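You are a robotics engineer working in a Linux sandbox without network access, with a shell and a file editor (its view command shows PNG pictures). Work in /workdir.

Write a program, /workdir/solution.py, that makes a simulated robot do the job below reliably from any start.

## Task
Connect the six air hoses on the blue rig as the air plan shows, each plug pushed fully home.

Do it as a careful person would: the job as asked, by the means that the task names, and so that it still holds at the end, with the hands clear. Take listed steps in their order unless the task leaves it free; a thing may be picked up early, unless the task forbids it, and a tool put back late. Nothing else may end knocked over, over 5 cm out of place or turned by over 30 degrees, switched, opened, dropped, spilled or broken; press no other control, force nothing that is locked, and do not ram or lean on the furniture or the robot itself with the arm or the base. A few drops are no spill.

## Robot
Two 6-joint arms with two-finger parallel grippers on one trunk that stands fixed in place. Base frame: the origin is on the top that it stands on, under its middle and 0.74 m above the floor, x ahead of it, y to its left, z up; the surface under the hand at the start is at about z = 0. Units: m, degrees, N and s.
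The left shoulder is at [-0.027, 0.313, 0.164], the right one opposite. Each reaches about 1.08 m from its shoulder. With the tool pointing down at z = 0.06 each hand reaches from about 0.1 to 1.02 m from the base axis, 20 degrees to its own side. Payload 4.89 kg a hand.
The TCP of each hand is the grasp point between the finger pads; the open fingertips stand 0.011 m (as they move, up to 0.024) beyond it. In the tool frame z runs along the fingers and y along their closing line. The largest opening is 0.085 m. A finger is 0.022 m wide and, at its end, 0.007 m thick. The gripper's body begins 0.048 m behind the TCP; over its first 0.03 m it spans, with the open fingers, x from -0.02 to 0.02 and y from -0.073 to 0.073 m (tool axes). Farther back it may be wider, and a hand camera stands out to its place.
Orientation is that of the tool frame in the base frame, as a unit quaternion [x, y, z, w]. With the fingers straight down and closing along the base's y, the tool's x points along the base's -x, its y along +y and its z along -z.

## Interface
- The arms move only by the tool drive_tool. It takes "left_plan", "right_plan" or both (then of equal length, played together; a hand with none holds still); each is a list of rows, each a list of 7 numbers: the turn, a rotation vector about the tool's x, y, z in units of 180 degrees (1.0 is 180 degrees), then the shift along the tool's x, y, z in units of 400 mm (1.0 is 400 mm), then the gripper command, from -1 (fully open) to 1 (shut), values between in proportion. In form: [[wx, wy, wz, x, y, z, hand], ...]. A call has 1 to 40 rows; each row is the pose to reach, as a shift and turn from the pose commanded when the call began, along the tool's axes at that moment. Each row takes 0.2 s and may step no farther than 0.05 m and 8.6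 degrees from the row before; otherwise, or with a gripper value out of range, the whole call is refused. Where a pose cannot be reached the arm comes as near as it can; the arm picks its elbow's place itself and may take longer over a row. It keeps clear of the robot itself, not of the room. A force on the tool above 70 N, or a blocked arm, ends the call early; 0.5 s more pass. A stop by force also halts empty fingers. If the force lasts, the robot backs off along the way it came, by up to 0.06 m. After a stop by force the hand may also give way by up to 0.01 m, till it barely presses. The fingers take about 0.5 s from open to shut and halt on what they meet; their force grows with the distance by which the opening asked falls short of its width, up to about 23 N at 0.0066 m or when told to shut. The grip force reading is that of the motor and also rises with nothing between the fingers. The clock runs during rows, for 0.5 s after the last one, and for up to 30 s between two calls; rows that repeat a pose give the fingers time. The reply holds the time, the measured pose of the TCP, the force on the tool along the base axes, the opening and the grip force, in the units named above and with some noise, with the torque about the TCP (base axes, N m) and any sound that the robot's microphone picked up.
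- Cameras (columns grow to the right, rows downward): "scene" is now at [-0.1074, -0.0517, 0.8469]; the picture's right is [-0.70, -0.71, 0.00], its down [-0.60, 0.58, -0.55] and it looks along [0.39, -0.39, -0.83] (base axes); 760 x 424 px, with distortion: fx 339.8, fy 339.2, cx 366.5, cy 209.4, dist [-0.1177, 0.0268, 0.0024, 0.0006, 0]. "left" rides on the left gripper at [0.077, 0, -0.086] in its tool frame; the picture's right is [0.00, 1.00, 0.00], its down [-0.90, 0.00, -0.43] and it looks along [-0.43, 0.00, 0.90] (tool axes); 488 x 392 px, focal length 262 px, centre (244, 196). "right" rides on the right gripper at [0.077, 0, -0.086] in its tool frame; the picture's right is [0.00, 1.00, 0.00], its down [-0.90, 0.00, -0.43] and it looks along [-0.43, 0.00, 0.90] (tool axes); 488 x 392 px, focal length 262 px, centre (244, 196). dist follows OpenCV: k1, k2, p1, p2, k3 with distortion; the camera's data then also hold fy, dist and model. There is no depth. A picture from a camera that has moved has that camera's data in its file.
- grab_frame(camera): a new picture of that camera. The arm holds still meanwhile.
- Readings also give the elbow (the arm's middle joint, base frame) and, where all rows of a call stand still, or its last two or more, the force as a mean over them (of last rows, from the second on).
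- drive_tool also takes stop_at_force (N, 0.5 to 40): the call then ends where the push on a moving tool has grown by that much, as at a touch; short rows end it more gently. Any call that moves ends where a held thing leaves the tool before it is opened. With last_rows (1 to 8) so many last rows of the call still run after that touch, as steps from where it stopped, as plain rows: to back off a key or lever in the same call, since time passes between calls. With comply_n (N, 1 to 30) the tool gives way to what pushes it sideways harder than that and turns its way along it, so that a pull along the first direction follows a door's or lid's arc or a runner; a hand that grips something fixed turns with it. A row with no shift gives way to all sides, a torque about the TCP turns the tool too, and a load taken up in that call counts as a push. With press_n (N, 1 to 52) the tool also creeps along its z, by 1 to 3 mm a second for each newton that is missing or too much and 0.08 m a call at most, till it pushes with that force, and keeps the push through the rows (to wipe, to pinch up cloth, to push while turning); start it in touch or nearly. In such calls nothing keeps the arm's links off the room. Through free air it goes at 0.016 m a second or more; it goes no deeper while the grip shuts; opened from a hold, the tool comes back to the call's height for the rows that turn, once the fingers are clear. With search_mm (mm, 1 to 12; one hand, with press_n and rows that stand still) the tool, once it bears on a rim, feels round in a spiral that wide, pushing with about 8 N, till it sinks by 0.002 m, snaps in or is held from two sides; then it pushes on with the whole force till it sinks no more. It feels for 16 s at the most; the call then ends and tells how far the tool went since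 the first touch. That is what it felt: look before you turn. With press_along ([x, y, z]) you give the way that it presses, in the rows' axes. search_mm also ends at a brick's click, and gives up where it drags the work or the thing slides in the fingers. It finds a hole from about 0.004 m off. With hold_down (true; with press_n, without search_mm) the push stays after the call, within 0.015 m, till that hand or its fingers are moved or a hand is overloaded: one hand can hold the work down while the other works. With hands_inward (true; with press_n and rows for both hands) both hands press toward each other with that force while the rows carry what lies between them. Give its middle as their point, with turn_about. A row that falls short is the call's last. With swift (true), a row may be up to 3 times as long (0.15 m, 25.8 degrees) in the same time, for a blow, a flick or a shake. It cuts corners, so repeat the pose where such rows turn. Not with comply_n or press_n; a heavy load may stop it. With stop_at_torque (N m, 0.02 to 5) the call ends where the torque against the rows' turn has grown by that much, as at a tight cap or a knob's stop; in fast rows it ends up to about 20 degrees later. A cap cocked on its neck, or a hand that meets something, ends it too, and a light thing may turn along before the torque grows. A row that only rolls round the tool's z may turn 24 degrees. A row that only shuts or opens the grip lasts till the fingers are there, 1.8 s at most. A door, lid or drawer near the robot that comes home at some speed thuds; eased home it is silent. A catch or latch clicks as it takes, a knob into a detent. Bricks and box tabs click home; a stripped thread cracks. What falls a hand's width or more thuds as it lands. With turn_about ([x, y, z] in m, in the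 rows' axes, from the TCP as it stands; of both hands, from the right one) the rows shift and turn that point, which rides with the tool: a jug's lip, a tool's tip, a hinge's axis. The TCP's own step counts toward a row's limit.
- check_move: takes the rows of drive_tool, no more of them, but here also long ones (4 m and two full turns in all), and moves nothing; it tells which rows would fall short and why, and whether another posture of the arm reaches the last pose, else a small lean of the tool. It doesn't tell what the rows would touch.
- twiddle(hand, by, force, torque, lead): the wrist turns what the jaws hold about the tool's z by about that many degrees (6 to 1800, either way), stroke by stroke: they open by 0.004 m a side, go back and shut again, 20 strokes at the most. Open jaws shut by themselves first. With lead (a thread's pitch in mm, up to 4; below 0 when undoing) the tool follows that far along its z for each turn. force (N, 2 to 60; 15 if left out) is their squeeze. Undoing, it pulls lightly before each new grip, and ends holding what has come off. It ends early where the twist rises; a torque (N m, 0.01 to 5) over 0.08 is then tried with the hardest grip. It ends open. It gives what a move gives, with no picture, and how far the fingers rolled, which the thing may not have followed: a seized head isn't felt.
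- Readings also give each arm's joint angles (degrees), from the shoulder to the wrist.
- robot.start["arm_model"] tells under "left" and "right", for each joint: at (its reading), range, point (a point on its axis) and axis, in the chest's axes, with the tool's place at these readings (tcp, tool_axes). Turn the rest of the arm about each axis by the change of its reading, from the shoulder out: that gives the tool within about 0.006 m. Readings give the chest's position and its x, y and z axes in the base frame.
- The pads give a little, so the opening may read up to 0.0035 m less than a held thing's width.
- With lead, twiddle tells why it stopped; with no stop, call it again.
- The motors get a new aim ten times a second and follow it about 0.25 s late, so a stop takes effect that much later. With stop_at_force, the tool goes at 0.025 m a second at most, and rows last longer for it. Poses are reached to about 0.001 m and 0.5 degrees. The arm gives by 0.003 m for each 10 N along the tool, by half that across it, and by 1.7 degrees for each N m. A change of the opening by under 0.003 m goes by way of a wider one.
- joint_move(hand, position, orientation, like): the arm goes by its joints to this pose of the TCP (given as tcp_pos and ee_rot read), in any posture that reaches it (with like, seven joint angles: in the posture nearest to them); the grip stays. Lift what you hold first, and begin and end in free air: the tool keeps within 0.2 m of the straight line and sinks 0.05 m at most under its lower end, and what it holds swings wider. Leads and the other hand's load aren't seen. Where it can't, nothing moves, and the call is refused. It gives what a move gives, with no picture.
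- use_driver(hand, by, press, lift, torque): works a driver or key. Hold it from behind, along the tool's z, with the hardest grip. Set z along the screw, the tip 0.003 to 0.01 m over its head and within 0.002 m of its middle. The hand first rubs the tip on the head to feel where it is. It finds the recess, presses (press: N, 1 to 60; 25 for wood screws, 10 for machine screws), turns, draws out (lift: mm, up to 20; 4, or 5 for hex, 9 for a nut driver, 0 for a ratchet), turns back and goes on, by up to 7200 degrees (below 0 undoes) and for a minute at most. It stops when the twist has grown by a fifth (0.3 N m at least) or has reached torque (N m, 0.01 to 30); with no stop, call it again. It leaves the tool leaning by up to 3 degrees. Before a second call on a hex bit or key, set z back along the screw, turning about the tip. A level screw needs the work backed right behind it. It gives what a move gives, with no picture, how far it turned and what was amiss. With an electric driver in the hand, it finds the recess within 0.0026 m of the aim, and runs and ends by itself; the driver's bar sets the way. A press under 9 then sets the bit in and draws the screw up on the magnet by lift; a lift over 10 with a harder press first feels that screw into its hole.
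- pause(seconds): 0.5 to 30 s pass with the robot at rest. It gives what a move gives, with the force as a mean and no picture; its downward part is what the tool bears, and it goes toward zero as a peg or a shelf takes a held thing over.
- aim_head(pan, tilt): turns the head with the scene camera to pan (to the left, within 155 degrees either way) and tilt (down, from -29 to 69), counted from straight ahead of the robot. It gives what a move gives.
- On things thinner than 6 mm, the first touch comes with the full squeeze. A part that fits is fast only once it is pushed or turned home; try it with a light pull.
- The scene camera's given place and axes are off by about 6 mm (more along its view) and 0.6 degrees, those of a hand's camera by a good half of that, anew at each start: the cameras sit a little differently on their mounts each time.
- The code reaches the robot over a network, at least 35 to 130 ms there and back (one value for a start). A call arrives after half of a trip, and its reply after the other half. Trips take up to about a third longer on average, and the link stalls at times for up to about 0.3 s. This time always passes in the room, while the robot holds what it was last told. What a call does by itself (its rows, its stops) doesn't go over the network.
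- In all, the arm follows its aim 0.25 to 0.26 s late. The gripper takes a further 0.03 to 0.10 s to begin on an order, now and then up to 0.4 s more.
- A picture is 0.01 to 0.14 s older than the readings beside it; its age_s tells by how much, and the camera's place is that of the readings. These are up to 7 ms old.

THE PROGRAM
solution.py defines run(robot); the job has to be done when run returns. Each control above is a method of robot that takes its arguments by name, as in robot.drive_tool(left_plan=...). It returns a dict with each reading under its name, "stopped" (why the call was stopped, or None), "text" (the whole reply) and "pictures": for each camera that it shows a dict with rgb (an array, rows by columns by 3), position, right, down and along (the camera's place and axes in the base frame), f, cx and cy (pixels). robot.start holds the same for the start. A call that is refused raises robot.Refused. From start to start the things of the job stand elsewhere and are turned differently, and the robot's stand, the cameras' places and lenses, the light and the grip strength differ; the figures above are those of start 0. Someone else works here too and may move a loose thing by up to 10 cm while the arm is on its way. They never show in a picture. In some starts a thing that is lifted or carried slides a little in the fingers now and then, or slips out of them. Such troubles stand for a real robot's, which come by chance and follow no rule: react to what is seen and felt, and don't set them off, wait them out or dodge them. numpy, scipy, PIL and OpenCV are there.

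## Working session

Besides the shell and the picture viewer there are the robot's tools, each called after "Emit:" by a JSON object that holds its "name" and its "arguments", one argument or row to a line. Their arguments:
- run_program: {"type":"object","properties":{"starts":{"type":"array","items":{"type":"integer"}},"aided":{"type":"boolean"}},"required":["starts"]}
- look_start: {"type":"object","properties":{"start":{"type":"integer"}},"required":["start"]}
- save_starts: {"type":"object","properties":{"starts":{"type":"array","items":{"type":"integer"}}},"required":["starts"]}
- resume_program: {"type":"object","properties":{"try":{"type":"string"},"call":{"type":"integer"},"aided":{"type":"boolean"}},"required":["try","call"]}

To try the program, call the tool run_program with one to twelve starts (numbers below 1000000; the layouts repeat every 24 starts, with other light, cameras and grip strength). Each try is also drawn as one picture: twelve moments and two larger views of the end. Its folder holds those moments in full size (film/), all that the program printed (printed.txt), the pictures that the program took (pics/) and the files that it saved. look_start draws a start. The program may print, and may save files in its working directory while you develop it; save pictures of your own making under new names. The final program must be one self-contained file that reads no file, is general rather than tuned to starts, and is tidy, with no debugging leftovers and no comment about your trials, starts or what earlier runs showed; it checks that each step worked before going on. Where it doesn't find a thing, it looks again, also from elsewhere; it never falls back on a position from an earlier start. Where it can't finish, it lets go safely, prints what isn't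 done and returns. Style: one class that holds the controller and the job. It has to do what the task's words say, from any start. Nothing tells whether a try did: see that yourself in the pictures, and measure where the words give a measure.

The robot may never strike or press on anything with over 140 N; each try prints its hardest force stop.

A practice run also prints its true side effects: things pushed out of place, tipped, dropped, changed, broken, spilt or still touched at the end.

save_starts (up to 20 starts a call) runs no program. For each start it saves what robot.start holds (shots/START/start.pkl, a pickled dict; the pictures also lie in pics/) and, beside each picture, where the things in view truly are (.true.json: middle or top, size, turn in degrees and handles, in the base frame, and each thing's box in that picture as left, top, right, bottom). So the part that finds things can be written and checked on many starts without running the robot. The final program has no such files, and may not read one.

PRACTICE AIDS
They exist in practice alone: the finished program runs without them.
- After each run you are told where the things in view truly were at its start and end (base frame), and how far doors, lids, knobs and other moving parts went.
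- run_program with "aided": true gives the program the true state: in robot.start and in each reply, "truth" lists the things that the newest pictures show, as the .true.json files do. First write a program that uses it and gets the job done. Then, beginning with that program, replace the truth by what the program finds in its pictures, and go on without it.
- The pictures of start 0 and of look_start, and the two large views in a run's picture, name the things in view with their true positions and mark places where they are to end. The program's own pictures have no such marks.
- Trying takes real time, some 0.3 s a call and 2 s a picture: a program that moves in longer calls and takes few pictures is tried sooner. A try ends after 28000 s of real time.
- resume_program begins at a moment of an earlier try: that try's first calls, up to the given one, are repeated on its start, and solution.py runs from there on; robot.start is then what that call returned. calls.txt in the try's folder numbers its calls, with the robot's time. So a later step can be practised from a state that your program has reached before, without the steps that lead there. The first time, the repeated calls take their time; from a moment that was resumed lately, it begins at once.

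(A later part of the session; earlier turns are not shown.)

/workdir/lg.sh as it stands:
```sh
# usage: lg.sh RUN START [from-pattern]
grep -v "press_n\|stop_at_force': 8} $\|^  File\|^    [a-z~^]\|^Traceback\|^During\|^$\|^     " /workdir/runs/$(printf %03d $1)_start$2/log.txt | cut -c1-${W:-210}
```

Emit:
{"name": "run_program", "arguments": {
  "starts": [6,14,2,8],
  "aided": true
}}

```text
start 6: the program ran to its end; ended at 1029 s after 290 calls; force stops 0; side effects: ar blue hose a is still touched; ar green hose is still touched; picture: runs/031_start6/film.png
truly, at the start (base frame, m): blue air hose middle [0.297, -0.632, 0.009]; blue hose plug middle [0.189, -0.635, 0.007], turned -76.0 degrees; blue hose plug middle [0.2, -0.68, 0.007], turned -77.0 degrees; black air hose middle [0.233, -0.184, 0.004]; black hose plug middle [0.138, -0.231, 0.007], turned -59.0 degrees; black hose plug middle [0.162, -0.27, 0.007], turned -59.0 degrees; green air hose middle [0.485, -0.03, 0.005]; green hose plug middle [0.403, 0.041, 0.007], turned -119.0 degrees; green hose plug middle [0.385, 0.012, 0.007], turned -124.0 degrees; yellow air hose middle [0.475, -0.716, 0.004]; yellow hose plug middle [0.371, -0.751, 0.007], turned -59.0 degrees; yellow hose plug middle [0.394, -0.79, 0.007], turned -59.0 degrees; orange air hose middle [0.421, -0.624, 0.004]; orange hose plug middle [0.337, -0.553, 0.007], turned -118.0 degrees; orange hose plug middle [0.315, -0.593, 0.007], turned -118.0 degrees; red air hose middle [0.264, -0.021, 0.004]
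truly, at the end (base frame, m): blue air hose middle [0.356, -0.27, 0.198]; blue hose plug middle [0.278, -0.327, 0.173], turned 32.0 degrees; blue hose plug middle [0.423, -0.25, 0.071], turned -115.0 degrees; black air hose middle [0.233, -0.184, 0.004]; black hose plug middle [0.138, -0.231, 0.007], turned -59.0 degrees; black hose plug middle [0.162, -0.27, 0.007], turned -59.0 degrees; green air hose middle [0.334, -0.33, 0.146]; green hose plug middle [0.341, -0.29, 0.055], turned 86.0 degrees; green hose plug middle [0.423, -0.338, 0.071], turned -57.0 degrees; yellow air hose middle [0.355, -0.445, 0.135]; yellow hose plug middle [0.423, -0.382, 0.071], turned 111.0 degrees; orange air hose middle [0.421, -0.624, 0.004]; orange hose plug middle [0.337, -0.553, 0.007], turned -118.0 degrees; orange hose plug middle [0.315, -0.593, 0.007], turned -118.0 degrees; red air hose middle [0.362, -0.398, 0.126]; red hose plug middle [0.265, -0.397, 0.045], turned -128.0 degrees
no way to carry the hose on; trying again
the green hose slipped from the left hand; trying again
the blue plug did not go in; trying again
the hose was held up on the way; trying again

start 14: the program ran to its end; ended at 902 s after 245 calls; force stops 0; side effects: ar green hose is still touched; picture: runs/031_start14/film.png
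truly, at the start (base frame, m): blue air hose middle [0.325, -0.753, 0.004]; blue hose plug middle [0.217, -0.731, 0.007], turned -89.0 degrees; blue hose plug middle [0.218, -0.777, 0.007], turned -89.0 degrees; black air hose middle [0.228, -0.31, 0.026]; black hose plug middle [0.18, -0.299, 0.007], turned -126.0 degrees; black hose plug middle [0.154, -0.338, 0.007], turned -125.0 degrees; green air hose middle [0.431, -0.018, 0.004]; green hose plug middle [0.322, -0.03, 0.007], turned -72.0 degrees; green hose plug middle [0.337, -0.073, 0.007], turned -72.0 degrees; yellow air hose middle [0.432, -0.892, 0.004]; yellow hose plug middle [0.354, -0.814, 0.007], turned -123.0 degrees; yellow hose plug middle [0.329, -0.852, 0.007], turned -123.0 degrees; orange air hose middle [0.225, -0.587, 0.007]; red air hose middle [0.447, -0.183, 0.004]; red hose plug middle [0.36, -0.145, 0.007], turned -121.0 degrees; red hose plug middle [0.336, -0.184, 0.007], turned -121.0 degrees
truly, at the end (base frame, m): blue air hose middle [0.325, -0.753, 0.004]; blue hose plug middle [0.217, -0.731, 0.007], turned -89.0 degrees; blue hose plug middle [0.218, -0.777, 0.007], turned -89.0 degrees; black air hose middle [0.228, -0.31, 0.026]; black hose plug middle [0.18, -0.299, 0.007], turned -126.0 degrees; black hose plug middle [0.154, -0.338, 0.007], turned -125.0 degrees; green air hose middle [0.402, -0.381, 0.16]; green hose plug middle [0.423, -0.437, 0.071], turned 111.0 degrees; green hose plug middle [0.342, -0.39, 0.055], turned -173.0 degrees; yellow air hose middle [0.339, -0.521, 0.153]; yellow hose plug middle [0.423, -0.482, 0.071], turned 1.0 degrees; orange air hose middle [0.387, -0.518, 0.168]; orange hose plug middle [0.342, -0.524, 0.055], turned 22.0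 degrees; orange hose plug middle [0.423, -0.526, 0.071], turned -7.0 degrees; red air hose middle [0.338, -0.522, 0.156]; red hose plug middle [0.265, -0.497, 0.045], turned -11.0 degrees
no free way for the right arm; trying again
no free way for the right arm; trying again
the left arm was stopped: stopped in row 1 (left hand): the force on the tool changed by as much as was asked; the commanded pose now lies on the row's line, as far along as the tool got; trying again
the left arm was stopped: stopped in row 1 (left hand): the force on the tool changed by as much as was asked; the commanded pose now lies on the row's line, as far along as the tool got; trying again

start 2: the program ran to its end; ended at 718 s after 210 calls; force stops 0; side effects: ar green hose a is still touched; ar yellow hose is still touched; picture: runs/031_start2/film.png
truly, at the start (base frame, m): blue air hose middle [0.263, -0.802, 0.004]; blue hose plug middle [0.171, -0.744, 0.007], turned -110.0 degrees; blue hose plug middle [0.155, -0.787, 0.007], turned -110.0 degrees; black air hose middle [0.293, -0.334, 0.009]; black hose plug middle [0.184, -0.338, 0.007], turned -76.0 degrees; black hose plug middle [0.195, -0.382, 0.007], turned -76.0 degrees; green air hose middle [0.364, -0.155, 0.004]; green hose plug middle [0.255, -0.14, 0.007], turned -86.0 degrees; green hose plug middle [0.259, -0.186, 0.007], turned -86.0 degrees; yellow air hose middle [0.325, -0.943, 0.004]; yellow hose plug middle [0.228, -0.893, 0.007], turned -105.0 degrees; yellow hose plug middle [0.216, -0.937, 0.007], turned -105.0 degrees; orange air hose middle [0.433, -0.761, 0.004]; orange hose plug middle [0.334, -0.753, 0.007], turned -84.0 degrees; orange hose plug middle [0.337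, -0.796, 0.008], turned -85.0 degrees; red air hose middle [0.412, -0.328, 0.004]
truly, at the end (base frame, m): blue air hose middle [0.263, -0.802, 0.004]; blue hose plug middle [0.171, -0.744, 0.007], turned -110.0 degrees; blue hose plug middle [0.155, -0.787, 0.007], turned -110.0 degrees; black air hose middle [0.293, -0.334, 0.009]; black hose plug middle [0.184, -0.338, 0.007], turned -76.0 degrees; black hose plug middle [0.195, -0.382, 0.007], turned -76.0 degrees; green air hose middle [0.399, -0.533, 0.191]; green hose plug middle [0.5, -0.479, 0.214], turned 136.0 degrees; green hose plug middle [0.342, -0.49, 0.055], turned -33.0 degrees; yellow air hose middle [0.335, -0.66, 0.134]; yellow hose plug middle [0.265, -0.651, 0.045], turned 57.0 degrees; yellow hose plug middle [0.423, -0.582, 0.071], turned 177.0 degrees; orange air hose middle [0.388, -0.669, 0.143]; orange hose plug middle [0.342, -0.624, 0.055], turned 78.0 degrees; orange hose plug middle [0.423, -0.626, 0.071], turned -36.0 degrees; red air hose middle [0.412, -0.328, 0.004]
the yellow hose slipped from the right hand; trying again
the yellow hose was missed; trying again
the right arm was stopped: stopped in row 1 (right hand): the force on the tool changed by as much as was asked; the commanded pose now lies on the row's line, as far along as the tool got; trying again
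the right arm was stopped: stopped in row 5 (right hand): the force on the tool changed by as much as was asked; the commanded pose now lies on the row's line, as far along as the tool got; trying again

start 8: the program ran to its end; ended at 1394 s after 385 calls; force stops 1, the hardest at 84 N; side effects: ar chart is still touched; ar blue hose a is still touched; picture: runs/031_start8/film.png
truly, at the start (base frame, m): blue air hose middle [0.427, -0.286, 0.007]; blue hose plug middle [0.319, -0.276, 0.007], turned -83.0 degrees; blue hose plug middle [0.322, -0.324, 0.007], turned -81.0 degrees; black air hose middle [0.194, 0.086, 0.043]; black hose plug middle [0.11, 0.127, 0.007], turned -104.0 degrees; black hose plug middle [0.099, 0.083, 0.007], turned -105.0 degrees; green air hose middle [0.219, 0.313, 0.004]; yellow air hose middle [0.408, -0.425, 0.004]; yellow hose plug middle [0.303, -0.395, 0.007], turned -94.0 degrees; yellow hose plug middle [0.3, -0.441, 0.007], turned -94.0 degrees; orange air hose middle [0.184, -0.139, 0.007]; orange hose plug middle [0.086, -0.084, 0.007], turned -89.0 degrees; orange hose plug middle [0.087, -0.13, 0.007], turned -89.0 degrees; red air hose middle [0.379, 0.275, 0.004]; red hose plug middle [0.27, 0.29, 0.007], turned -86.0 degrees; red hose plug middle [0.274, 0.244, 0.007], turned -86.0 degrees
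truly, at the end (base frame, m): blue air hose middle [0.43, 0.246, 0.493]; blue hose plug middle [0.449, 0.228, 0.632], turned 52.0 degrees; blue hose plug middle [0.502, 0.322, 0.372], turned 142.0 degrees; black air hose middle [0.317, 0.096, 0.085]; black hose plug middle [0.215, 0.089, 0.045], turned 140.0 degrees; green air hose middle [0.322, 0.042, 0.162]; green hose plug middle [0.292, 0.06, 0.055], turned -6.0 degrees; green hose plug middle [0.373, 0.012, 0.071], turned 159.0 degrees; yellow air hose middle [0.295, -0.087, 0.148]; yellow hose plug middle [0.215, -0.101, 0.045], turned 135.0 degrees; yellow hose plug middle [0.373, -0.032, 0.071], turned -142.0 degrees; orange air hose middle [0.313, -0.038, 0.149]; red air hose middle [0.29, -0.078, 0.155]; red hose plug middle [0.373, -0.12, 0.071], turned -137.0 degrees; red hose plug middle [0.215, -0.047, 0.045], turned 148.0 degrees; air plan middle [0.306, 0.182, 0.251], turned 105.0 degrees
the black hose was missed; trying again
the blue hose slipped from the right hand; trying again
the offered blue plug was not seen; trying again
the left arm was stopped: stopped in row 32 (left hand): the force on the tool passed its limit at 84 N (the readings are from after the stop); the commanded pose is now the measured one; trying again
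```

```bash
cd /workdir && W=230 sh lg.sh 31 6 | grep -v "^   #.*stop_at_force': 10} $" | head -150
```

```text
  calibrate #9 right 4 [ 0.355  -0.3601  0.0004  0.0002 -0.0002  0.0003] (2 s)
  calibrate #18 left 4 [ 0.354  -0.3603 -0.0003  0.0002 -0.0008  0.0006] (2 s)
  find_plugs #39 orange: [ 0.3371 -0.553   0.007 ] [-0.88  0.48  0.  ] 0.99 | [ 0.3166 -0.5949  0.0034] [-0.87  0.46 -0.16] 0.57 (3 s)
  find_plugs #39 yellow: [ 0.3713 -0.752   0.007 ] [-0.85 -0.52 -0.  ] 0.98 | [ 0.3947 -0.7911  0.007 ] [-0.86 -0.51 -0.  ] 0.95 (2 s)
  find_plugs #39 red: [ 0.1612 -0.0616  0.007 ] [-0.84 -0.54 -0.  ] 0.96 | [ 0.1865 -0.0999  0.007 ] [-0.84 -0.54 -0.  ] 0.96 (3 s)
  find_plugs #39 green: [0.3852 0.0124 0.0041] [-0.8   0.59 -0.13] 0.98 | [0.403  0.0413 0.004 ] [-0.84  0.52 -0.14] 0.91 (3 s)
  find_plugs #39 blue: [ 0.1889 -0.6354  0.007 ] [-0.97 -0.24 -0.  ] 0.98 | [ 0.1994 -0.6806  0.007 ] [-0.97 -0.24  0.  ] 0.65 (3 s)
  find_plugs #39 black: [ 0.1358 -0.2329  0.0088] [-0.85 -0.52  0.09] 0.93 | [ 0.1608 -0.2715  0.007 ] [-0.86 -0.52 -0.  ] 0.92 (3 s)
== orange #39 t 79
  choose_pick #39 orange r sleeve lean25 f+1 c0.11 from332 fitter right (3 s)
  find_plugs #43 orange: [ 0.3374 -0.5527  0.007 ] [-0.88  0.48 -0.  ] 0.99 | [ 0.3155 -0.5938  0.007 ] [-0.89  0.46 -0.  ] 0.60 (1 s)
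  sight_lying #43 under ['blue'] truth [[0.337, -0.553, 0.007, -118.0, 90], [0.315, -0.593, 0.007, -118.0, 90]] (5 s)
== yellow #43 t 113
  choose_pick #43 yellow r sleeve lean10 f-1 c0.22 from31 fitter right (2 s)
  find_plugs #47 yellow: [ 0.3941 -0.7913  0.007 ] [-0.86 -0.51 -0.  ] 0.99 | [ 0.3707 -0.7518  0.007 ] [-0.86 -0.51 -0.  ] 0.98 (1 s)
  sight_lying #47 under [] truth [[0.371, -0.751, 0.007, -59.0, 90], [0.394, -0.79, 0.007, -59.0, 90]] (4 s)
  choose_pick #47 yellow r sleeve lean10 f-1 c0.22 from30 fitter right (0 s)
  take #52 r sleeve lean10 f-1 c0.22 from30 gap 0.014 (0 s)
== yellow #52 t 134
  carry #54 c0.31 (0 of 16)  r [ 0.301 -0.179  0.623] [-0.91 -0.04  0.41] twist 0 (1 s)
  find_plugs #60 yellow: [ 0.404  -0.0941  0.3493] [-0.11  0.49 -0.86] 0.72 | [ 0.4368 -0.1081  0.3465] [ 0.32  0.3  -0.9 ] 0.49 (2 s)
  find_plugs #62 yellow: [ 0.4038 -0.0941  0.3492] [-0.12  0.49 -0.86] 0.81 (2 s)
  sight_plug #62 [56, 60, 62] truth [[0.404, -0.095, 0.35, 137.0, 29], [0.301, -0.18, 0.625, -109.0, 116]] (5 s)
  take #67 l stem lean0 f+1 c0.02 from103 gap 0.0059 (0 s)
== yellow #67 t 187
  carry #68 c0.26 (0 of 3) ('GATE SHUT',) r [ 0.266 -0.451  0.144] [ 0. -0. -1.] l [ 0.358 -0.301  0.204] [ 0.79  0.61 -0.1 ] twist 24 (0 s)
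  push_home #70 GATE SHUT True ['ch: [0.0005, -0.0011, -0.03]'] (0 s)
== yellow #72 t 210
  carry #74 c0.66 (0 of 16)  l [ 0.44 -0.44  0.19] [ 0.35  0.85 -0.39] twist -4 (0 s)
  find_plugs #78 yellow: [ 0.4419 -0.4405  0.1904] [ 0.38  0.84 -0.39] 0.87 | [ 0.4348 -0.4413  0.2312] [ 0.25  0.23 -0.94] 0.33 (1 s)
  sight_plug #78 [76, 78] truth [[0.44, -0.441, 0.19, 146.0, 66], [0.265, -0.451, 0.045, 25.0, 1]] (1 s)
  take #83 r sleeve lean62 f+1 c0.56 from235 gap 0.0139 (0 s)
== yellow #85 t 247
  carry #87 c0.14 (0 of 25) ('4',) r [ 0.424 -0.382  0.17 ] [-0.  0. -1.] twist -11 (0 s)
  push_home #89 4 True [': [-0.0002, 0.0006, -0.0125]'] (0 s)
== red #91 t 273
  choose_pick #91 red r sleeve lean48 f+1 c0.09 from32 fitter right (3 s)
  find_plugs #95 red: [ 0.1873 -0.0998  0.007 ] [-0.84 -0.55  0.  ] 0.94 | [ 0.162  -0.0616  0.007 ] [-0.84 -0.55  0.  ] 0.92 (1 s)
  sight_lying #95 under [] truth [[0.162, -0.061, 0.007, -57.0, 90]] (5 s)
  choose_pick #95 red r sleeve lean48 f+1 c0.11 from33 fitter right (0 s)
  take #100 r sleeve lean48 f+1 c0.11 from33 gap 0.0141 (0 s)
== red #100 t 294
  carry #102 c0.31 (0 of 16)  r [ 0.299 -0.061  0.607] [-0.69  0.53  0.5 ] twist 0 (0 s)
  find_plugs #108 red: [ 0.3819 -0.0538  0.3281] [-0.08  0.47 -0.88] 0.97 | [ 0.413  -0.0714  0.3268] [ 0.23  0.31 -0.92] 0.49 | [ 0.4221 -0.0758  0.325 ] [-0.14  0.51 -0.85] 0.49 (1 s)
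  sight_plug #108 [104, 108] truth [[0.382, -0.054, 0.329, 126.0, 28], [0.3, -0.063, 0.608, -126.0, 121]] (3 s)
  take #113 l stem lean-0 f+1 c0.00 from148 gap 0.0057 (0 s)
== red #113 t 335
  carry #114 c0.35 (0 of 20) ('6',) r [ 0.424 -0.47   0.17 ] [ 0.  0. -1.] l [ 0.488 -0.283  0.264] [ 0.58  0.7  -0.42] twist 59 (0 s)
  push_home #116 6 True [' [-0.0003, -0.0002, -0.0304]'] (0 s)
== red #118 t 359
  carry #120 c1.93 (0 of 16)  l [ 0.49  -0.298  0.243] [ 0.42  0.54 -0.73] twist 95 (0 s)
  find_plugs #124 red: [ 0.4874 -0.2986  0.2431] [ 0.41  0.55 -0.73] 0.90 | [ 0.5108 -0.2965  0.2617] [ 0.64  0.56 -0.53] 0.36 (1 s)
  sight_plug #124 [122, 124] truth [] (2 s)
  take #131 r sleeve lean40 f-1 c1.59 from276 gap 0.0141 (1 s)
== red #133 t 410
  carry #135 c1.21 (0 of 13) ('GATE OPEN',) r [ 0.266 -0.397  0.144] [-0. -0. -1.] twist 132 (1 s)
  push_home #137 GATE OPEN True [': [-0.0004, 0.0015, -0.0179]'] (0 s)
== green #139 t 444
  choose_pick #139 green l sleeve lean25 f+1 c0.09 from324 fitter left (3 s)
  find_plugs #144 green: [0.3845 0.0119 0.007 ] [-0.82  0.57 -0.  ] 0.99 | [0.4019 0.0409 0.007 ] [-0.87  0.49  0.  ] 0.99 (1 s)
  sight_lying #144 under [] truth [[0.403, 0.041, 0.007, -119.0, 90], [0.385, 0.012, 0.007, -124.0, 90]] (5 s)
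  choose_pick #144 green l sleeve lean25 f+1 c0.08 from326 fitter left (0 s)
  take #149 l sleeve lean25 f+1 c0.08 from326 gap 0.0141 (0 s)
== green #149 t 471
  carry #151 c0.29 (0 of 16)  l [0.516 0.098 0.563] [ 0.65 -0.73  0.2 ] twist 0 (1 s)
  find_plugs #156 green: [0.454  0.1289 0.3182] [ 0.19 -0.38 -0.91] 0.99 | [0.4394 0.183  0.3148] [ 0.07 -0.01 -1.  ] 0.49 | [0.5261 0.1807 0.3139] [-0.04 -0.65 -0.76] 0.38 (2 s)
  sight_plug #156 [153, 156] truth [[0.453, 0.129, 0.319, -45.0, 26], [0.519, 0.098, 0.561, 50.0, 101]] (2 s)
  take #161 r stem lean0 f+1 c0.03 from220 gap 0.0061 (0 s)
== green #161 t 511
 ! carry failed: no way to carry the hose on
 !!  no way to carry the hose on
PRINT no way to carry the hose on; trying again
== green #161 t 511
   #162 left rows 26 t 545 F [0.3, 0.9, 0.7] gap 0.0  ['stopped in row 19 (left hand): the held thing left the tool;']
 ! carry failed: the green hose slipped from the left hand
 !!  the green hose slipped from the left hand
PRINT the green hose slipped from the left hand; trying again
== green #164 t 550
  carry #167 c0.08 (0 of 16)  r [0.465 0.159 0.631] [ 0.53 -0.71  0.47] twist 0 (0 s)
  find_plugs #172 green: [0.3438 0.2256 0.3311] [-0.57  0.13 -0.81] 0.52 | [0.331  0.2412 0.3351] [-0.51  0.03 -0.86] 0.50 (2 s)
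  find_plugs #175 green: [0.3303 0.2424 0.3355] [-0.53  0.06 -0.85] 0.69 | [0.3629 0.2455 0.3034] [-0.45  0.07 -0.89] 0.40 | [0.3553 0.2445 0.3116] [-0.44  0.06 -0.9 ] 0.40 (1 s)
  sight_plug #175 [170, 172, 175] truth [[0.464, 0.157, 0.63, 168.0, 119], [0.331, 0.243, 0.337, 13.0, 32]] (5 s)
  take #181 l sleeve lean48 f+1 c0.02 from174 gap 0.0142 (0 s)
== green #181 t 606
  carry #182 c0.23 (0 of 24) ('3',) r [ 0.537 -0.324  0.272] [ 0.46 -0.88  0.14] l [ 0.423 -0.338  0.17 ] [-0.  0. -1.] twist 1 (0 s)
  push_home #184 3 True [': [-0.0009, 0.0026, -0.0294]'] (0 s)
== green #186 t 630
  carry #190 c1.12 (0 of 16)  r [ 0.523 -0.429  0.226] [-0.03 -0.88 -0.48] twist 26 (0 s)
  find_plugs #195 green: [ 0.5417 -0.4288  0.2057] [ 0.17 -0.77 -0.61] 0.66 | [ 0.5513 -0.4286  0.1962] [ 0.18 -0.75 -0.63] 0.65 | [ 0.521  -0.4259  0.2271] [ 0.27 -0.69 -0.67] 0.62 (1 s)
  find_plugs #197 green: [ 0.5216 -0.4296  0.2243] [ 0.04 -0.84 -0.54] 0.64 | [ 0.549  -0.4287  0.1986] [ 0.17 -0.76 -0.63] 0.44 | [ 0.574  -0.4274  0.1741] [ 0.22 -0.7  -0.68] 0.33 (1 s)
  sight_plug #197 [192, 195, 197] truth [[0.522, -0.428, 0.225, -37.0, 58], [0.423, -0.338, 0.071, -54.0, 1]] (4 s)
  take #202 l sleeve lean62 f+1 c0.93 from79 gap 0.0143 (1 s)
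== green #204 t 704
  carry #207 c0.36 (0 of 18) ('KNOCK',) l [ 0.342 -0.29   0.154] [-0.  0. -1.] twist -64 (1 s)
  push_home #209 KNOCK True [': [-0.0003, 0.0004, -0.0124]'] (0 s)
== blue #211 t 734
  choose_pick #211 blue r sleeve lean48 f+1 c0.09 from14 fitter right (3 s)
  find_plugs #216 blue: [ 0.1991 -0.6792  0.007 ] [-0.98 -0.2   0.  ] 0.99 | [ 0.1902 -0.634   0.007 ] [-0.98 -0.2   0.  ] 0.99 (1 s)
  sight_lying #216 under [] truth [[0.191, -0.634, 0.007, -78.0, 90], [0.199, -0.679, 0.007, -78.0, 90]] (5 s)
  choose_pick #216 blue r sleeve lean48 f+1 c0.06 from12 fitter right (0 s)
   #221 right rows 2 t 764 F [0.14, 0.04, 4.14] gap 0.014  
  take #221 r sleeve lean48 f+1 c0.06 from12 gap 0.014 (0 s)
== blue #221 t 764
  carry #223 c0.27 (0 of 16)  r [ 0.298 -0.178  0.608] [-0.86  0.51  0.03] twist 0 (0 s)
  find_plugs #229 blue: [ 0.4695 -0.1902  0.3456] [ 0.4   0.34 -0.85] 0.82 | [ 0.4466 -0.1821  0.3549] [ 0.65  0.12 -0.75] 0.47 | [ 0.4191 -0.1673  0.3575] [-0.56  0.67 -0.48] 0.39 (2 s)
  sight_plug #229 [225, 229] truth [[0.469, -0.19, 0.347, 77.0, 32], [0.299, -0.179, 0.608, -126.0, 96]] (3 s)
  take #234 l stem lean0 f+1 c0.02 from117 gap 0.0058 (0 s)
== blue #234 t 807
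  carry #236 c0.67 (0 of 24) ('1',) r [ 0.424 -0.25   0.17 ] [-0.  0. -1.] l [ 0.514 -0.295  0.27 ] [ 0.99 -0.08  0.12] twist 137 (1 s)
  push_home #238 1 True [' [-0.0021, -0.0012, -0.0315]'] (0 s)
== blue #240 t 833
  carry #243 c2.32 (0 of 16)  l [ 0.49  -0.295  0.255] [ 1.   -0.04  0.01] twist 134 (0 s)
  find_plugs #247 blue: [ 0.4916 -0.2951  0.2561] [ 1.   -0.    0.04] 0.91 | [ 0.4955 -0.2724  0.2308] [ 0.99 -0.1   0.09] 0.45 (2 s)
  sight_plug #247 [245, 247] truth [[0.49, -0.295, 0.255, 93.0, 91], [0.423, -0.25, 0.071, -113.0, 0]] (2 s)
  take #252 r sleeve lean40 f-1 c2.00 from196 gap 0.0139 (0 s)
== blue #254 t 880
  carry #256 c2.85 (4 of 16) ('LIFT DOWN',) r [ 0.266 -0.315  0.144] [ 0. -0. -1.] twist -141 (9 s)
   #257 right rows 9 t 910 F [2.88, -0.61, 1.24] gap 0.0137 {'stop_at_force': 6} 
   #259 right rows 13 t 919 F [-0.6, 0.6, 0.4] gap 0.0137 {'stop_at_force': 18} ['stopped in row 4 (right hand): the force on the tool changed']
   #261 right rows 2 t 921 F [-0.56, -0.07, 3.03] gap 0.0136  
   #262 right rows 13 t 923 F [-1.1, 1.1, 1.0] gap 0.0136 {'stop_at_force': 18} ['stopped in row 4 (right hand): the force on the tool changed']
   #266 right rows 13 t 936 F [-0.8, 1.4, -0.1] gap 0.0136 {'stop_at_force': 18} ['stopped in row 4 (right hand): the force on the tool changed']
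   #268 right rows 2 t 943 F [-0.93, 0.8, 4.42] gap 0.0136  
   #269 right rows 13 t 945 F [-1.6, 0.1, 0.9] gap 0.0136 {'stop_at_force': 18} ['stopped in row 5 (right hand): the force on the tool changed']
   #273 right rows 13 t 957 F [-0.8, -1.1, 3.5] gap 0.0136 {'stop_at_force': 18} ['stopped in row 7 (right hand): the force on the tool changed']
   #274 right rows 2 t 958 F [-0.26, -0.74, 3.44] gap 0.0176  
   #275 right rows 2 t 960 F [-0.3, -0.86, 3.24] gap 0.0136  
   #276 right rows 10 t 961 F [-1.3, -0.4, 2.7] gap 0.0136 {'stop_at_force': 18} ['stopped in row 4 (right hand): the force on the tool changed']
   #280 right rows 8 t 982 F [1.9, -1.4, 7.2] gap 0.0136 {'stop_at_force': 18} ['stopped in row 7 (right hand): the force on the tool changed']
   #281 right rows 2 t 988 F [0.61, -0.11, 4.26] gap 0.0179  
   #282 right rows 2 t 990 F [0.87, -0.13, 4.55] gap 0.0141  
   #283 right rows 7 t 991 F [2.3, 0.7, 7.0] gap 0.0141 {'stop_at_force': 18} ['stopped in row 5 (right hand): the force on the tool changed']
   #285 right rows 6 t 996 F [4.9, -1.1, 1.3] gap 0.0141 {'stop_at_force': 6} ['stopped in row 5 (right hand): the force on the tool changed']
  push_home #288 LIFT DOWN False [] (0 s)
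 !!  the blue plug did not go in
PRINT the blue plug did not go in; trying again
== blue #288 t 1019
   #289 right rows 22 t 1024 F [6.4, 4.1, -5.3] gap 0.0141 {'stop_at_force': 10} ['stopped in row 4 (right hand): the force on the tool changed']
 ! carry failed: the hose was held up on the way
 !!  the hose was held up on the way
PRINT the hose was held up on the way; trying again
== blue #289 t 1024
   #290 right rows 16 t 1029 F [8.4, 3.8, -9.5] gap 0.0141 {'stop_at_force': 10} ['stopped in row 5 (right hand): the force on the tool changed']
 ! carry failed: the hose was held up on the way
 !!  the hose was held up on the way
<run_path>.Failed: the hose was held up on the way
KeyboardInterrupt
done 1326 s {'GATE SHUT': 'yellow', '4': 'yellow', '6': 'red', 'GATE OPEN': 'red', '3': 'green', 'KNOCK': 'green', '1': 'blue'}
```

View /workdir/runs/031_start6/film.png

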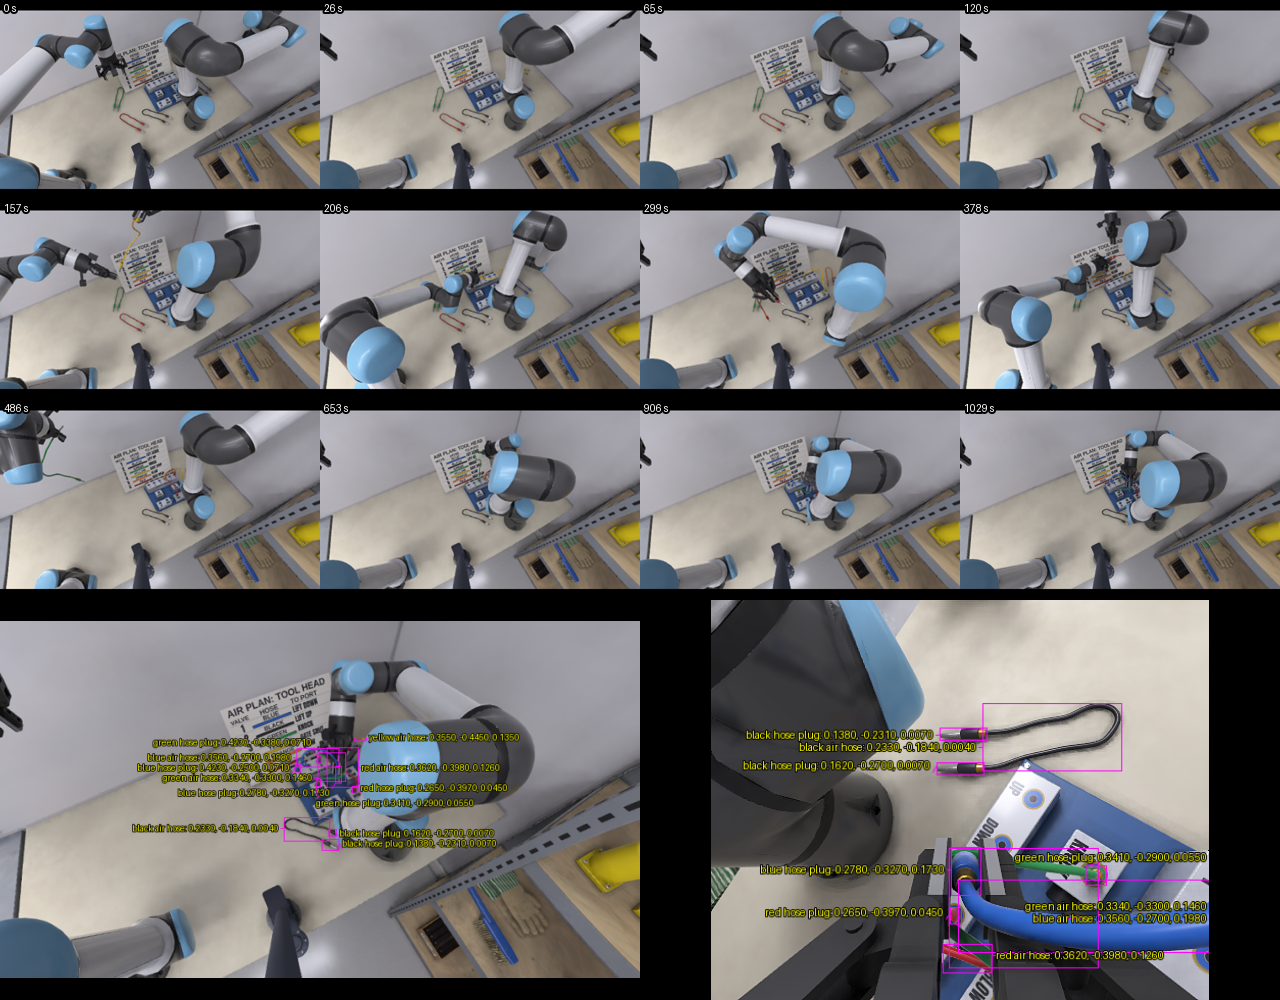

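```bash
cd /workdir && for s in 14 2; do echo "#### $s"; W=200 sh lg.sh 31 $s | grep -v "^   #.*stop_at_force': 10} $\|find_plugs\|choose_pick\|^PRINT\|^ ! " | cut -c1-190; done
```

```text
#### 14
  calibrate #9 right 4 [ 0.3548 -0.4596  0.0002 -0.     -0.0003  0.0016] (2 s)
  calibrate #18 left 4 [ 0.3541 -0.4605 -0.0006  0.0002  0.0004  0.0018] (2 s)
== orange #39 t 87
  sight_lying #43 under [] truth [[0.146, -0.507, 0.007, -112.0, 90], [0.129, -0.55, 0.007, -112.0, 90]] (4 s)
  take #48 r sleeve lean48 f+1 c0.07 from338 gap 0.014 (0 s)
== orange #48 t 128
  carry #50 c0.30 (0 of 16)  r [ 0.398 -0.165  0.617] [-0.13  0.79  0.61] twist 0 (0 s)
  sight_plug #55 [52, 55] truth [[0.442, -0.207, 0.348, 78.0, 43], [0.397, -0.167, 0.617, -154.0, 132]] (3 s)
  take #60 l stem lean-0 f+1 c0.01 from137 gap 0.006 (0 s)
== orange #60 t 171
  carry #62 c0.20 (0 of 28) ('5',) r [ 0.424 -0.526  0.17 ] [ 0.  0. -1.] l [ 0.535 -0.348  0.26 ] [ 0.73  0.63 -0.27] twist 85 (0 s)
  push_home #64 5 True [' [-0.0013, -0.0006, -0.0314]'] (0 s)
== orange #66 t 200
  carry #68 c0.66 (0 of 16)  l [ 0.493 -0.482  0.252] [ 0.78  0.62 -0.09] twist 56 (0 s)
  sight_plug #72 [70, 72] truth [[0.492, -0.482, 0.25, 119.0, 85], [0.423, -0.526, 0.071, -7.0, 0]] (1 s)
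  take #80 r sleeve lean48 f+1 c0.59 from261 gap 0.014 (1 s)
== orange #82 t 244
  carry #85 c0.16 (0 of 15) ('BLOW',) r [ 0.343 -0.524  0.154] [ 0. -0. -1.] twist 24 (0 s)
  push_home #87 BLOW True [' [-0.0013, -0.0022, -0.0285]'] (0 s)
== yellow #89 t 278
  sight_lying #93 under [] truth [[0.354, -0.814, 0.007, -123.0, 90], [0.329, -0.852, 0.007, -123.0, 90]] (4 s)
  take #98 r sleeve lean20 f-1 c0.12 from327 gap 0.014 (0 s)
== yellow #98 t 300
  carry #100 c0.31 (0 of 16)  r [ 0.386 -0.223  0.549] [-0.6   0.17  0.78] twist 0 (2 s)
  sight_plug #106 [102, 106] truth [[0.388, -0.225, 0.549, -150.0, 141], [0.391, -0.256, 0.247, -1.0, 29]] (3 s)
  take #111 l stem lean-1 f+1 c0.01 from136 gap 0.0059 (0 s)
== yellow #111 t 346
  carry #114 c0.31 (0 of 10) ('GATE SHUT',) r [ 0.266 -0.551  0.144] [-0.  0. -1.] l [ 0.421 -0.434  0.163] [ 0.54  0.63 -0.56] twist 91 (2 s)
  push_home #116 GATE SHUT True [' [-0.0003, -0.0009, -0.0193]'] (0 s)
== yellow #118 t 380
  carry #120 c0.54 (0 of 16)  l [ 0.369 -0.444  0.219] [ 0.53  0.17 -0.83] twist 65 (0 s)
  sight_plug #124 [122, 124] truth [[0.265, -0.551, 0.045, 41.0, 0], [0.365, -0.445, 0.218, -50.0, 34]] (2 s)
  take #130 r sleeve lean55 f+1 c0.34 from12 gap 0.0142 (1 s)
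== yellow #132 t 418
  carry #134 c0.07 (0 of 20) ('4',) r [ 0.424 -0.482  0.17 ] [ 0. -0. -1.] twist -1 (0 s)
  push_home #136 4 True [': [-0.0003, 0.0008, -0.0126]'] (0 s)
== red #138 t 444
  sight_lying #142 under [] truth [[0.36, -0.145, 0.007, -121.0, 90]] (4 s)
  take #147 r sleeve lean25 f+1 c0.22 from330 gap 0.0138 (0 s)
== red #147 t 464
  carry #149 c0.26 (0 of 16)  r [ 0.503 -0.148  0.593] [0.31 0.92 0.25] twist 0 (0 s)
  sight_plug #153 [151, 153] truth [[0.553, -0.209, 0.349, 89.0, 14], [0.506, -0.148, 0.595, 164.0, 105]] (3 s)
  take #158 l stem lean-0 f+1 c0.02 from133 gap 0.0059 (0 s)
== red #158 t 503
  carry #160 c0.71 (0 of 7) ('6',) r [ 0.424 -0.57   0.17 ] [-0.  0. -1.] l [ 0.534 -0.427  0.294] [0.88 0.47 0.1 ] twist 147 (0 s)
  push_home #162 6 True [' [-0.0008, -0.0002, -0.0136]'] (0 s)
== red #164 t 533
  carry #166 c2.96 (0 of 16)  l [ 0.518 -0.509  0.221] [ 0.45  0.8  -0.4 ] twist 150 (0 s)
 !!  no free way for the right arm
== red #166 t 548
  carry #167 c3.46 (0 of 16)  l [ 0.513 -0.425  0.179] [ 0.02  0.51 -0.86] twist 165 (0 s)
 !!  no free way for the right arm
== red #167 t 581
  carry #168 c2.84 (0 of 16)  l [ 0.478 -0.48   0.273] [0.77 0.63 0.04] twist 161 (0 s)
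  sight_plug #172 [170, 172] truth [] (3 s)
  take #177 r sleeve lean62 f+1 c2.35 from247 gap 0.0138 (1 s)
== red #179 t 648
  carry #182 c1.84 (0 of 13) ('GATE OPEN',) r [ 0.266 -0.497  0.144] [ 0. -0. -1.] twist 86 (1 s)
  push_home #184 GATE OPEN True [' [-0.0007, -0.0007, -0.0275]'] (0 s)
== green #186 t 683
  sight_lying #192 under [] truth [[0.322, -0.03, 0.007, -72.0, 90], [0.337, -0.073, 0.007, -72.0, 90]] (5 s)
   #197 left rows 2 t 718 F [1.79, -0.29, 6.69] gap 0.014  
  take #197 l sleeve lean48 f+1 c0.03 from18 gap 0.014 (0 s)
== green #197 t 718
  carry #199 c0.33 (0 of 16)  l [0.267 0.101 0.61 ] [-0.53 -0.68  0.51] twist 0 (0 s)
  sight_plug #204 [201, 204] truth [[0.26, 0.181, 0.33, -143.0, 28], [0.269, 0.099, 0.607, -38.0, 121]] (3 s)
  take #209 r stem lean-0 f+1 c0.00 from237 gap 0.0059 (0 s)
== green #209 t 763
  carry #211 c0.74 (1 of 20) ('KNOCK',) l [ 0.342 -0.39   0.153] [-0.  0. -1.] r [ 0.498 -0.355  0.222] [ 0.73 -0.68 -0.06] twist -108 (4 s)
  push_home #213 KNOCK True ['h: [-0.0004, 0.002, -0.0188]'] (0 s)
== green #215 t 797
  carry #219 c1.83 (0 of 16)  r [ 0.49  -0.543  0.232] [-0.16 -0.98 -0.13] twist -103 (0 s)
  sight_plug #227 [221, 224, 227] truth [[0.492, -0.545, 0.23, 179.0, 80], [0.342, -0.39, 0.055, -171.0, 1]] (4 s)
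  take #233 l sleeve lean62 f+1 c1.68 from107 gap 0.0149 (1 s)
== green #235 t 866
  carry #238 c1.08 (0 of 10) ('3',) l [ 0.423 -0.438  0.169] [-0.  0. -1.] twist 84 (0 s)
  push_home #240 3 True ['h: [-0.001, 0.0025, -0.0296]'] (0 s)
   #242 left rows 4 t 894 F [-1.2, -3.4, -3.7] gap 0.0235 {'stop_at_force': 10} ['stopped in row 4 (left hand): the force on the tool changed ']
== blue #242 t 894
   #243 left rows 3 t 898 F [-1.8, -4.4, -5.7] gap 0.0235 {'stop_at_force': 10} ['stopped in row 1 (left hand): the force on the tool changed ']
 !!  the left arm was stopped: stopped in row 1 (left hand): the force on the tool changed by as much as was asked; the commanded pose now lies on the row's line, as far along as the tool go
== blue #243 t 898
   #244 left rows 3 t 900 F [-0.8, -4.6, -6.1] gap 0.0235 {'stop_at_force': 10} ['stopped in row 1 (left hand): the force on the tool changed ']
 !!  the left arm was stopped: stopped in row 1 (left hand): the force on the tool changed by as much as was asked; the commanded pose now lies on the row's line, as far along as the tool go
== blue #244 t 900
   #245 left rows 3 t 902 F [-2.6, -5.9, -7.2] gap 0.0235 {'stop_at_force': 10} ['stopped in row 1 (left hand): the force on the tool changed ']
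 !!  the left arm was stopped: stopped in row 1 (left hand): the force on the tool changed by as much as was asked; the commanded pose now lies on the row's line, as far along as the tool go
<run_path>.Failed: the left arm was stopped: stopped in row 1 (left hand): the force on the tool changed by as much as was asked; the commanded pose now lies on the row's line, as far along 
KeyboardInterrupt
done 985 s {'5': 'orange', 'BLOW': 'orange', 'GATE SHUT': 'yellow', '4': 'yellow', '6': 'red', 'GATE OPEN': 'red', 'KNOCK': 'green', '3': 'green'}
#### 2
  calibrate #10 right 4 [ 0.3541 -0.5607  0.0006  0.0004  0.0009 -0.0012] (2 s)
  calibrate #19 left 4 [ 0.3539 -0.5592 -0.0006  0.0007  0.0004  0.0003] (2 s)
== orange #44 t 104
  sight_lying #48 under [] truth [[0.334, -0.753, 0.007, -84.0, 90], [0.337, -0.796, 0.008, -85.0, 92]] (4 s)
  take #53 r sleeve lean25 f+1 c0.09 from4 gap 0.0142 (0 s)
== orange #53 t 148
  carry #55 c0.27 (0 of 16)  r [ 0.389 -0.172  0.635] [-0.84  0.55 -0.04] twist 0 (0 s)
  sight_plug #59 [57, 59] truth [[0.503, -0.159, 0.418, 150.0, 23], [0.39, -0.171, 0.637, -123.0, 90]] (2 s)
  take #64 l stem lean-25 f+1 c0.01 from109 gap 0.0065 (0 s)
== orange #64 t 182
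  carry #65 c0.39 (0 of 11) ('5',) r [ 0.423 -0.627  0.17 ] [-0.  0. -1.] l [ 0.502 -0.452  0.209] [0.49 0.87 0.02] twist 99 (0 s)
  push_home #67 5 True ['ch: [0.0024, 0.0005, -0.034]'] (0 s)
== orange #69 t 217
  carry #71 c0.96 (0 of 16)  l [ 0.466 -0.545  0.211] [ 0.66  0.75 -0.07] twist 111 (0 s)
  sight_plug #75 [73, 75] truth [[0.463, -0.545, 0.212, 139.0, 86], [0.423, -0.626, 0.071, -27.0, 0]] (1 s)
  take #80 r sleeve lean48 f+1 c0.65 from271 gap 0.0136 (0 s)
== orange #82 t 260
  carry #85 c0.38 (0 of 19) ('BLOW',) r [ 0.342 -0.625  0.155] [-0.  0. -1.] twist 77 (0 s)
  push_home #87 BLOW True ['uch: [-0.0004, 0.0, -0.0288]'] (0 s)
== yellow #89 t 294
  sight_lying #94 under [] truth [[0.228, -0.893, 0.007, -105.0, 90], [0.216, -0.937, 0.007, -105.0, 90]] (4 s)
  take #99 r sleeve lean48 f+1 c0.03 from344 gap 0.014 (0 s)
== yellow #99 t 314
  carry #101 c0.32 (0 of 16)  r [ 0.36  -0.166  0.623] [-0.7   0.66  0.29] twist 0 (1 s)
  sight_plug #107 [103, 107] truth [[0.36, -0.165, 0.618, -139.0, 107], [0.384, -0.236, 0.365, -43.0, 27]] (2 s)
  take #112 l stem lean0 f+1 c0.00 from144 gap 0.0058 (0 s)
== yellow #112 t 362
  carry #114 c1.22 (0 of 27) ('4',) r [ 0.423 -0.583  0.17 ] [ 0. -0. -1.] l [ 0.497 -0.555  0.243] [ 0.28  0.56 -0.78] twist 95 (1 s)
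   #117 right rows 7 t 389 F [1.3, 0.2, 4.9] gap 0.0136 {'stop_at_force': 18} ['stopped in row 6 (right hand): the force on the tool changed']
   #118 right rows 2 t 391 F [-0.02, 0.48, 3.57] gap 0.0184  
   #119 right rows 2 t 392 F [-5.33, 0.53, 4.9] gap 0.0007  
   #120 right rows 7 t 394 F [-5.0, -1.5, 5.9] gap 0.0007 {'stop_at_force': 18} ['stopped in row 3 (right hand): the force on the tool changed']
 !!  the yellow hose slipped from the right hand
== yellow #122 t 400
  carry #126 c0.25 (0 of 16)  l [ 0.384 -0.215  0.695] [ 0.66 -0.09  0.74] twist 95 (0 s)
  sight_plug #130 [128, 130] truth [[0.321, -0.206, 0.407, 112.0, 48], [0.393, -0.216, 0.691, 39.0, 156]] (2 s)
 !!  the yellow hose was missed
== yellow #136 t 462
  carry #138 c0.18 (0 of 16)  l [ 0.49  -0.159  0.687] [0.31 0.61 0.73] twist 95 (0 s)
  sight_plug #143 [140, 143] truth [[0.472, -0.158, 0.442, 56.0, 52], [0.499, -0.157, 0.685, 77.0, 145]] (3 s)
  take #149 r sleeve lean40 f+1 c0.07 from261 gap 0.0141 (1 s)
== yellow #149 t 524
  carry #152 c0.35 (0 of 17) ('GATE SHUT',) l [ 0.374 -0.536  0.234] [ 0.9  -0.04 -0.43] r [ 0.265 -0.652  0.145] [-0.  0. -1.] twist -10 (1 s)
  push_home #154 GATE SHUT True ['h: [0.0003, 0.0007, -0.0189]'] (0 s)
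== yellow #156 t 554
  carry #158 c0.59 (0 of 16)  l [ 0.42  -0.484  0.152] [ 0.06  0.61 -0.79] twist 29 (0 s)
  sight_plug #163 [160, 163] truth [[0.266, -0.651, 0.045, 61.0, 1], [0.424, -0.487, 0.147, -170.0, 61]] (2 s)
  take #169 r sleeve lean55 f+1 c0.48 from265 gap 0.0138 (0 s)
== yellow #171 t 597
  carry #175 c0.09 (0 of 22) ('4',) r [ 0.423 -0.583  0.17 ] [ 0.  0. -1.] twist -26 (0 s)
  push_home #177 4 True [': [-0.0001, 0.0007, -0.0183]'] (0 s)
== green #179 t 622
  sight_lying #183 under [] truth [[0.255, -0.14, 0.007, -86.0, 90], [0.259, -0.186, 0.007, -86.0, 90]] (6 s)
  take #188 r sleeve lean40 f+1 c0.10 from4 gap 0.0141 (0 s)
== green #188 t 643
  carry #190 c0.28 (0 of 16)  r [ 0.351 -0.129  0.532] [-0.97  0.24  0.08] twist 0 (0 s)
  sight_plug #196 [192, 196] truth [[0.462, -0.077, 0.316, -175.0, 29], [0.354, -0.132, 0.532, -109.0, 95]] (3 s)
  take #201 l stem lean-0 f+1 c0.00 from171 gap 0.006 (0 s)
== green #201 t 684
  carry #203 c1.15 (0 of 20) ('KNOCK',) r [ 0.342 -0.491  0.155] [ 0. -0. -1.] l [ 0.502 -0.475  0.211] [ 0.41  0.58 -0.71] twist 68 (0 s)
  push_home #205 KNOCK True ['ouch: [0.0, 0.0008, -0.0307]'] (0 s)
== green #207 t 709
   #208 right rows 9 t 711 F [0.8, 3.9, -0.9] gap 0.0235 {'stop_at_force': 10} ['stopped in row 1 (right hand): the force on the tool changed']
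 !!  the right arm was stopped: stopped in row 1 (right hand): the force on the tool changed by as much as was asked; the commanded pose now lies on the row's line, as far along as the tool 
== green #208 t 711
   #209 right rows 7 t 717 F [0.7, 4.7, -4.3] gap 0.0229 {'stop_at_force': 10} ['stopped in row 5 (right hand): the force on the tool changed']
 !!  the right arm was stopped: stopped in row 5 (right hand): the force on the tool changed by as much as was asked; the commanded pose now lies on the row's line, as far along as the tool 
== green #209 t 717
   #210 right rows 3 t 718 F [-1.0, 6.6, -5.3] gap 0.0227 {'stop_at_force': 10} ['stopped in row 1 (right hand): the force on the tool changed']
 !!  the right arm was stopped: stopped in row 1 (right hand): the force on the tool changed by as much as was asked; the commanded pose now lies on the row's line, as far along as the tool 
<run_path>.Failed: the right arm was stopped: stopped in row 1 (right hand): the force on the tool changed by as much as was asked; the commanded pose now lies on the row's line, as far alon
KeyboardInterrupt
done 732 s {'5': 'orange', 'BLOW': 'orange', 'GATE SHUT': 'yellow', '4': 'yellow', 'KNOCK': 'green'}
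```

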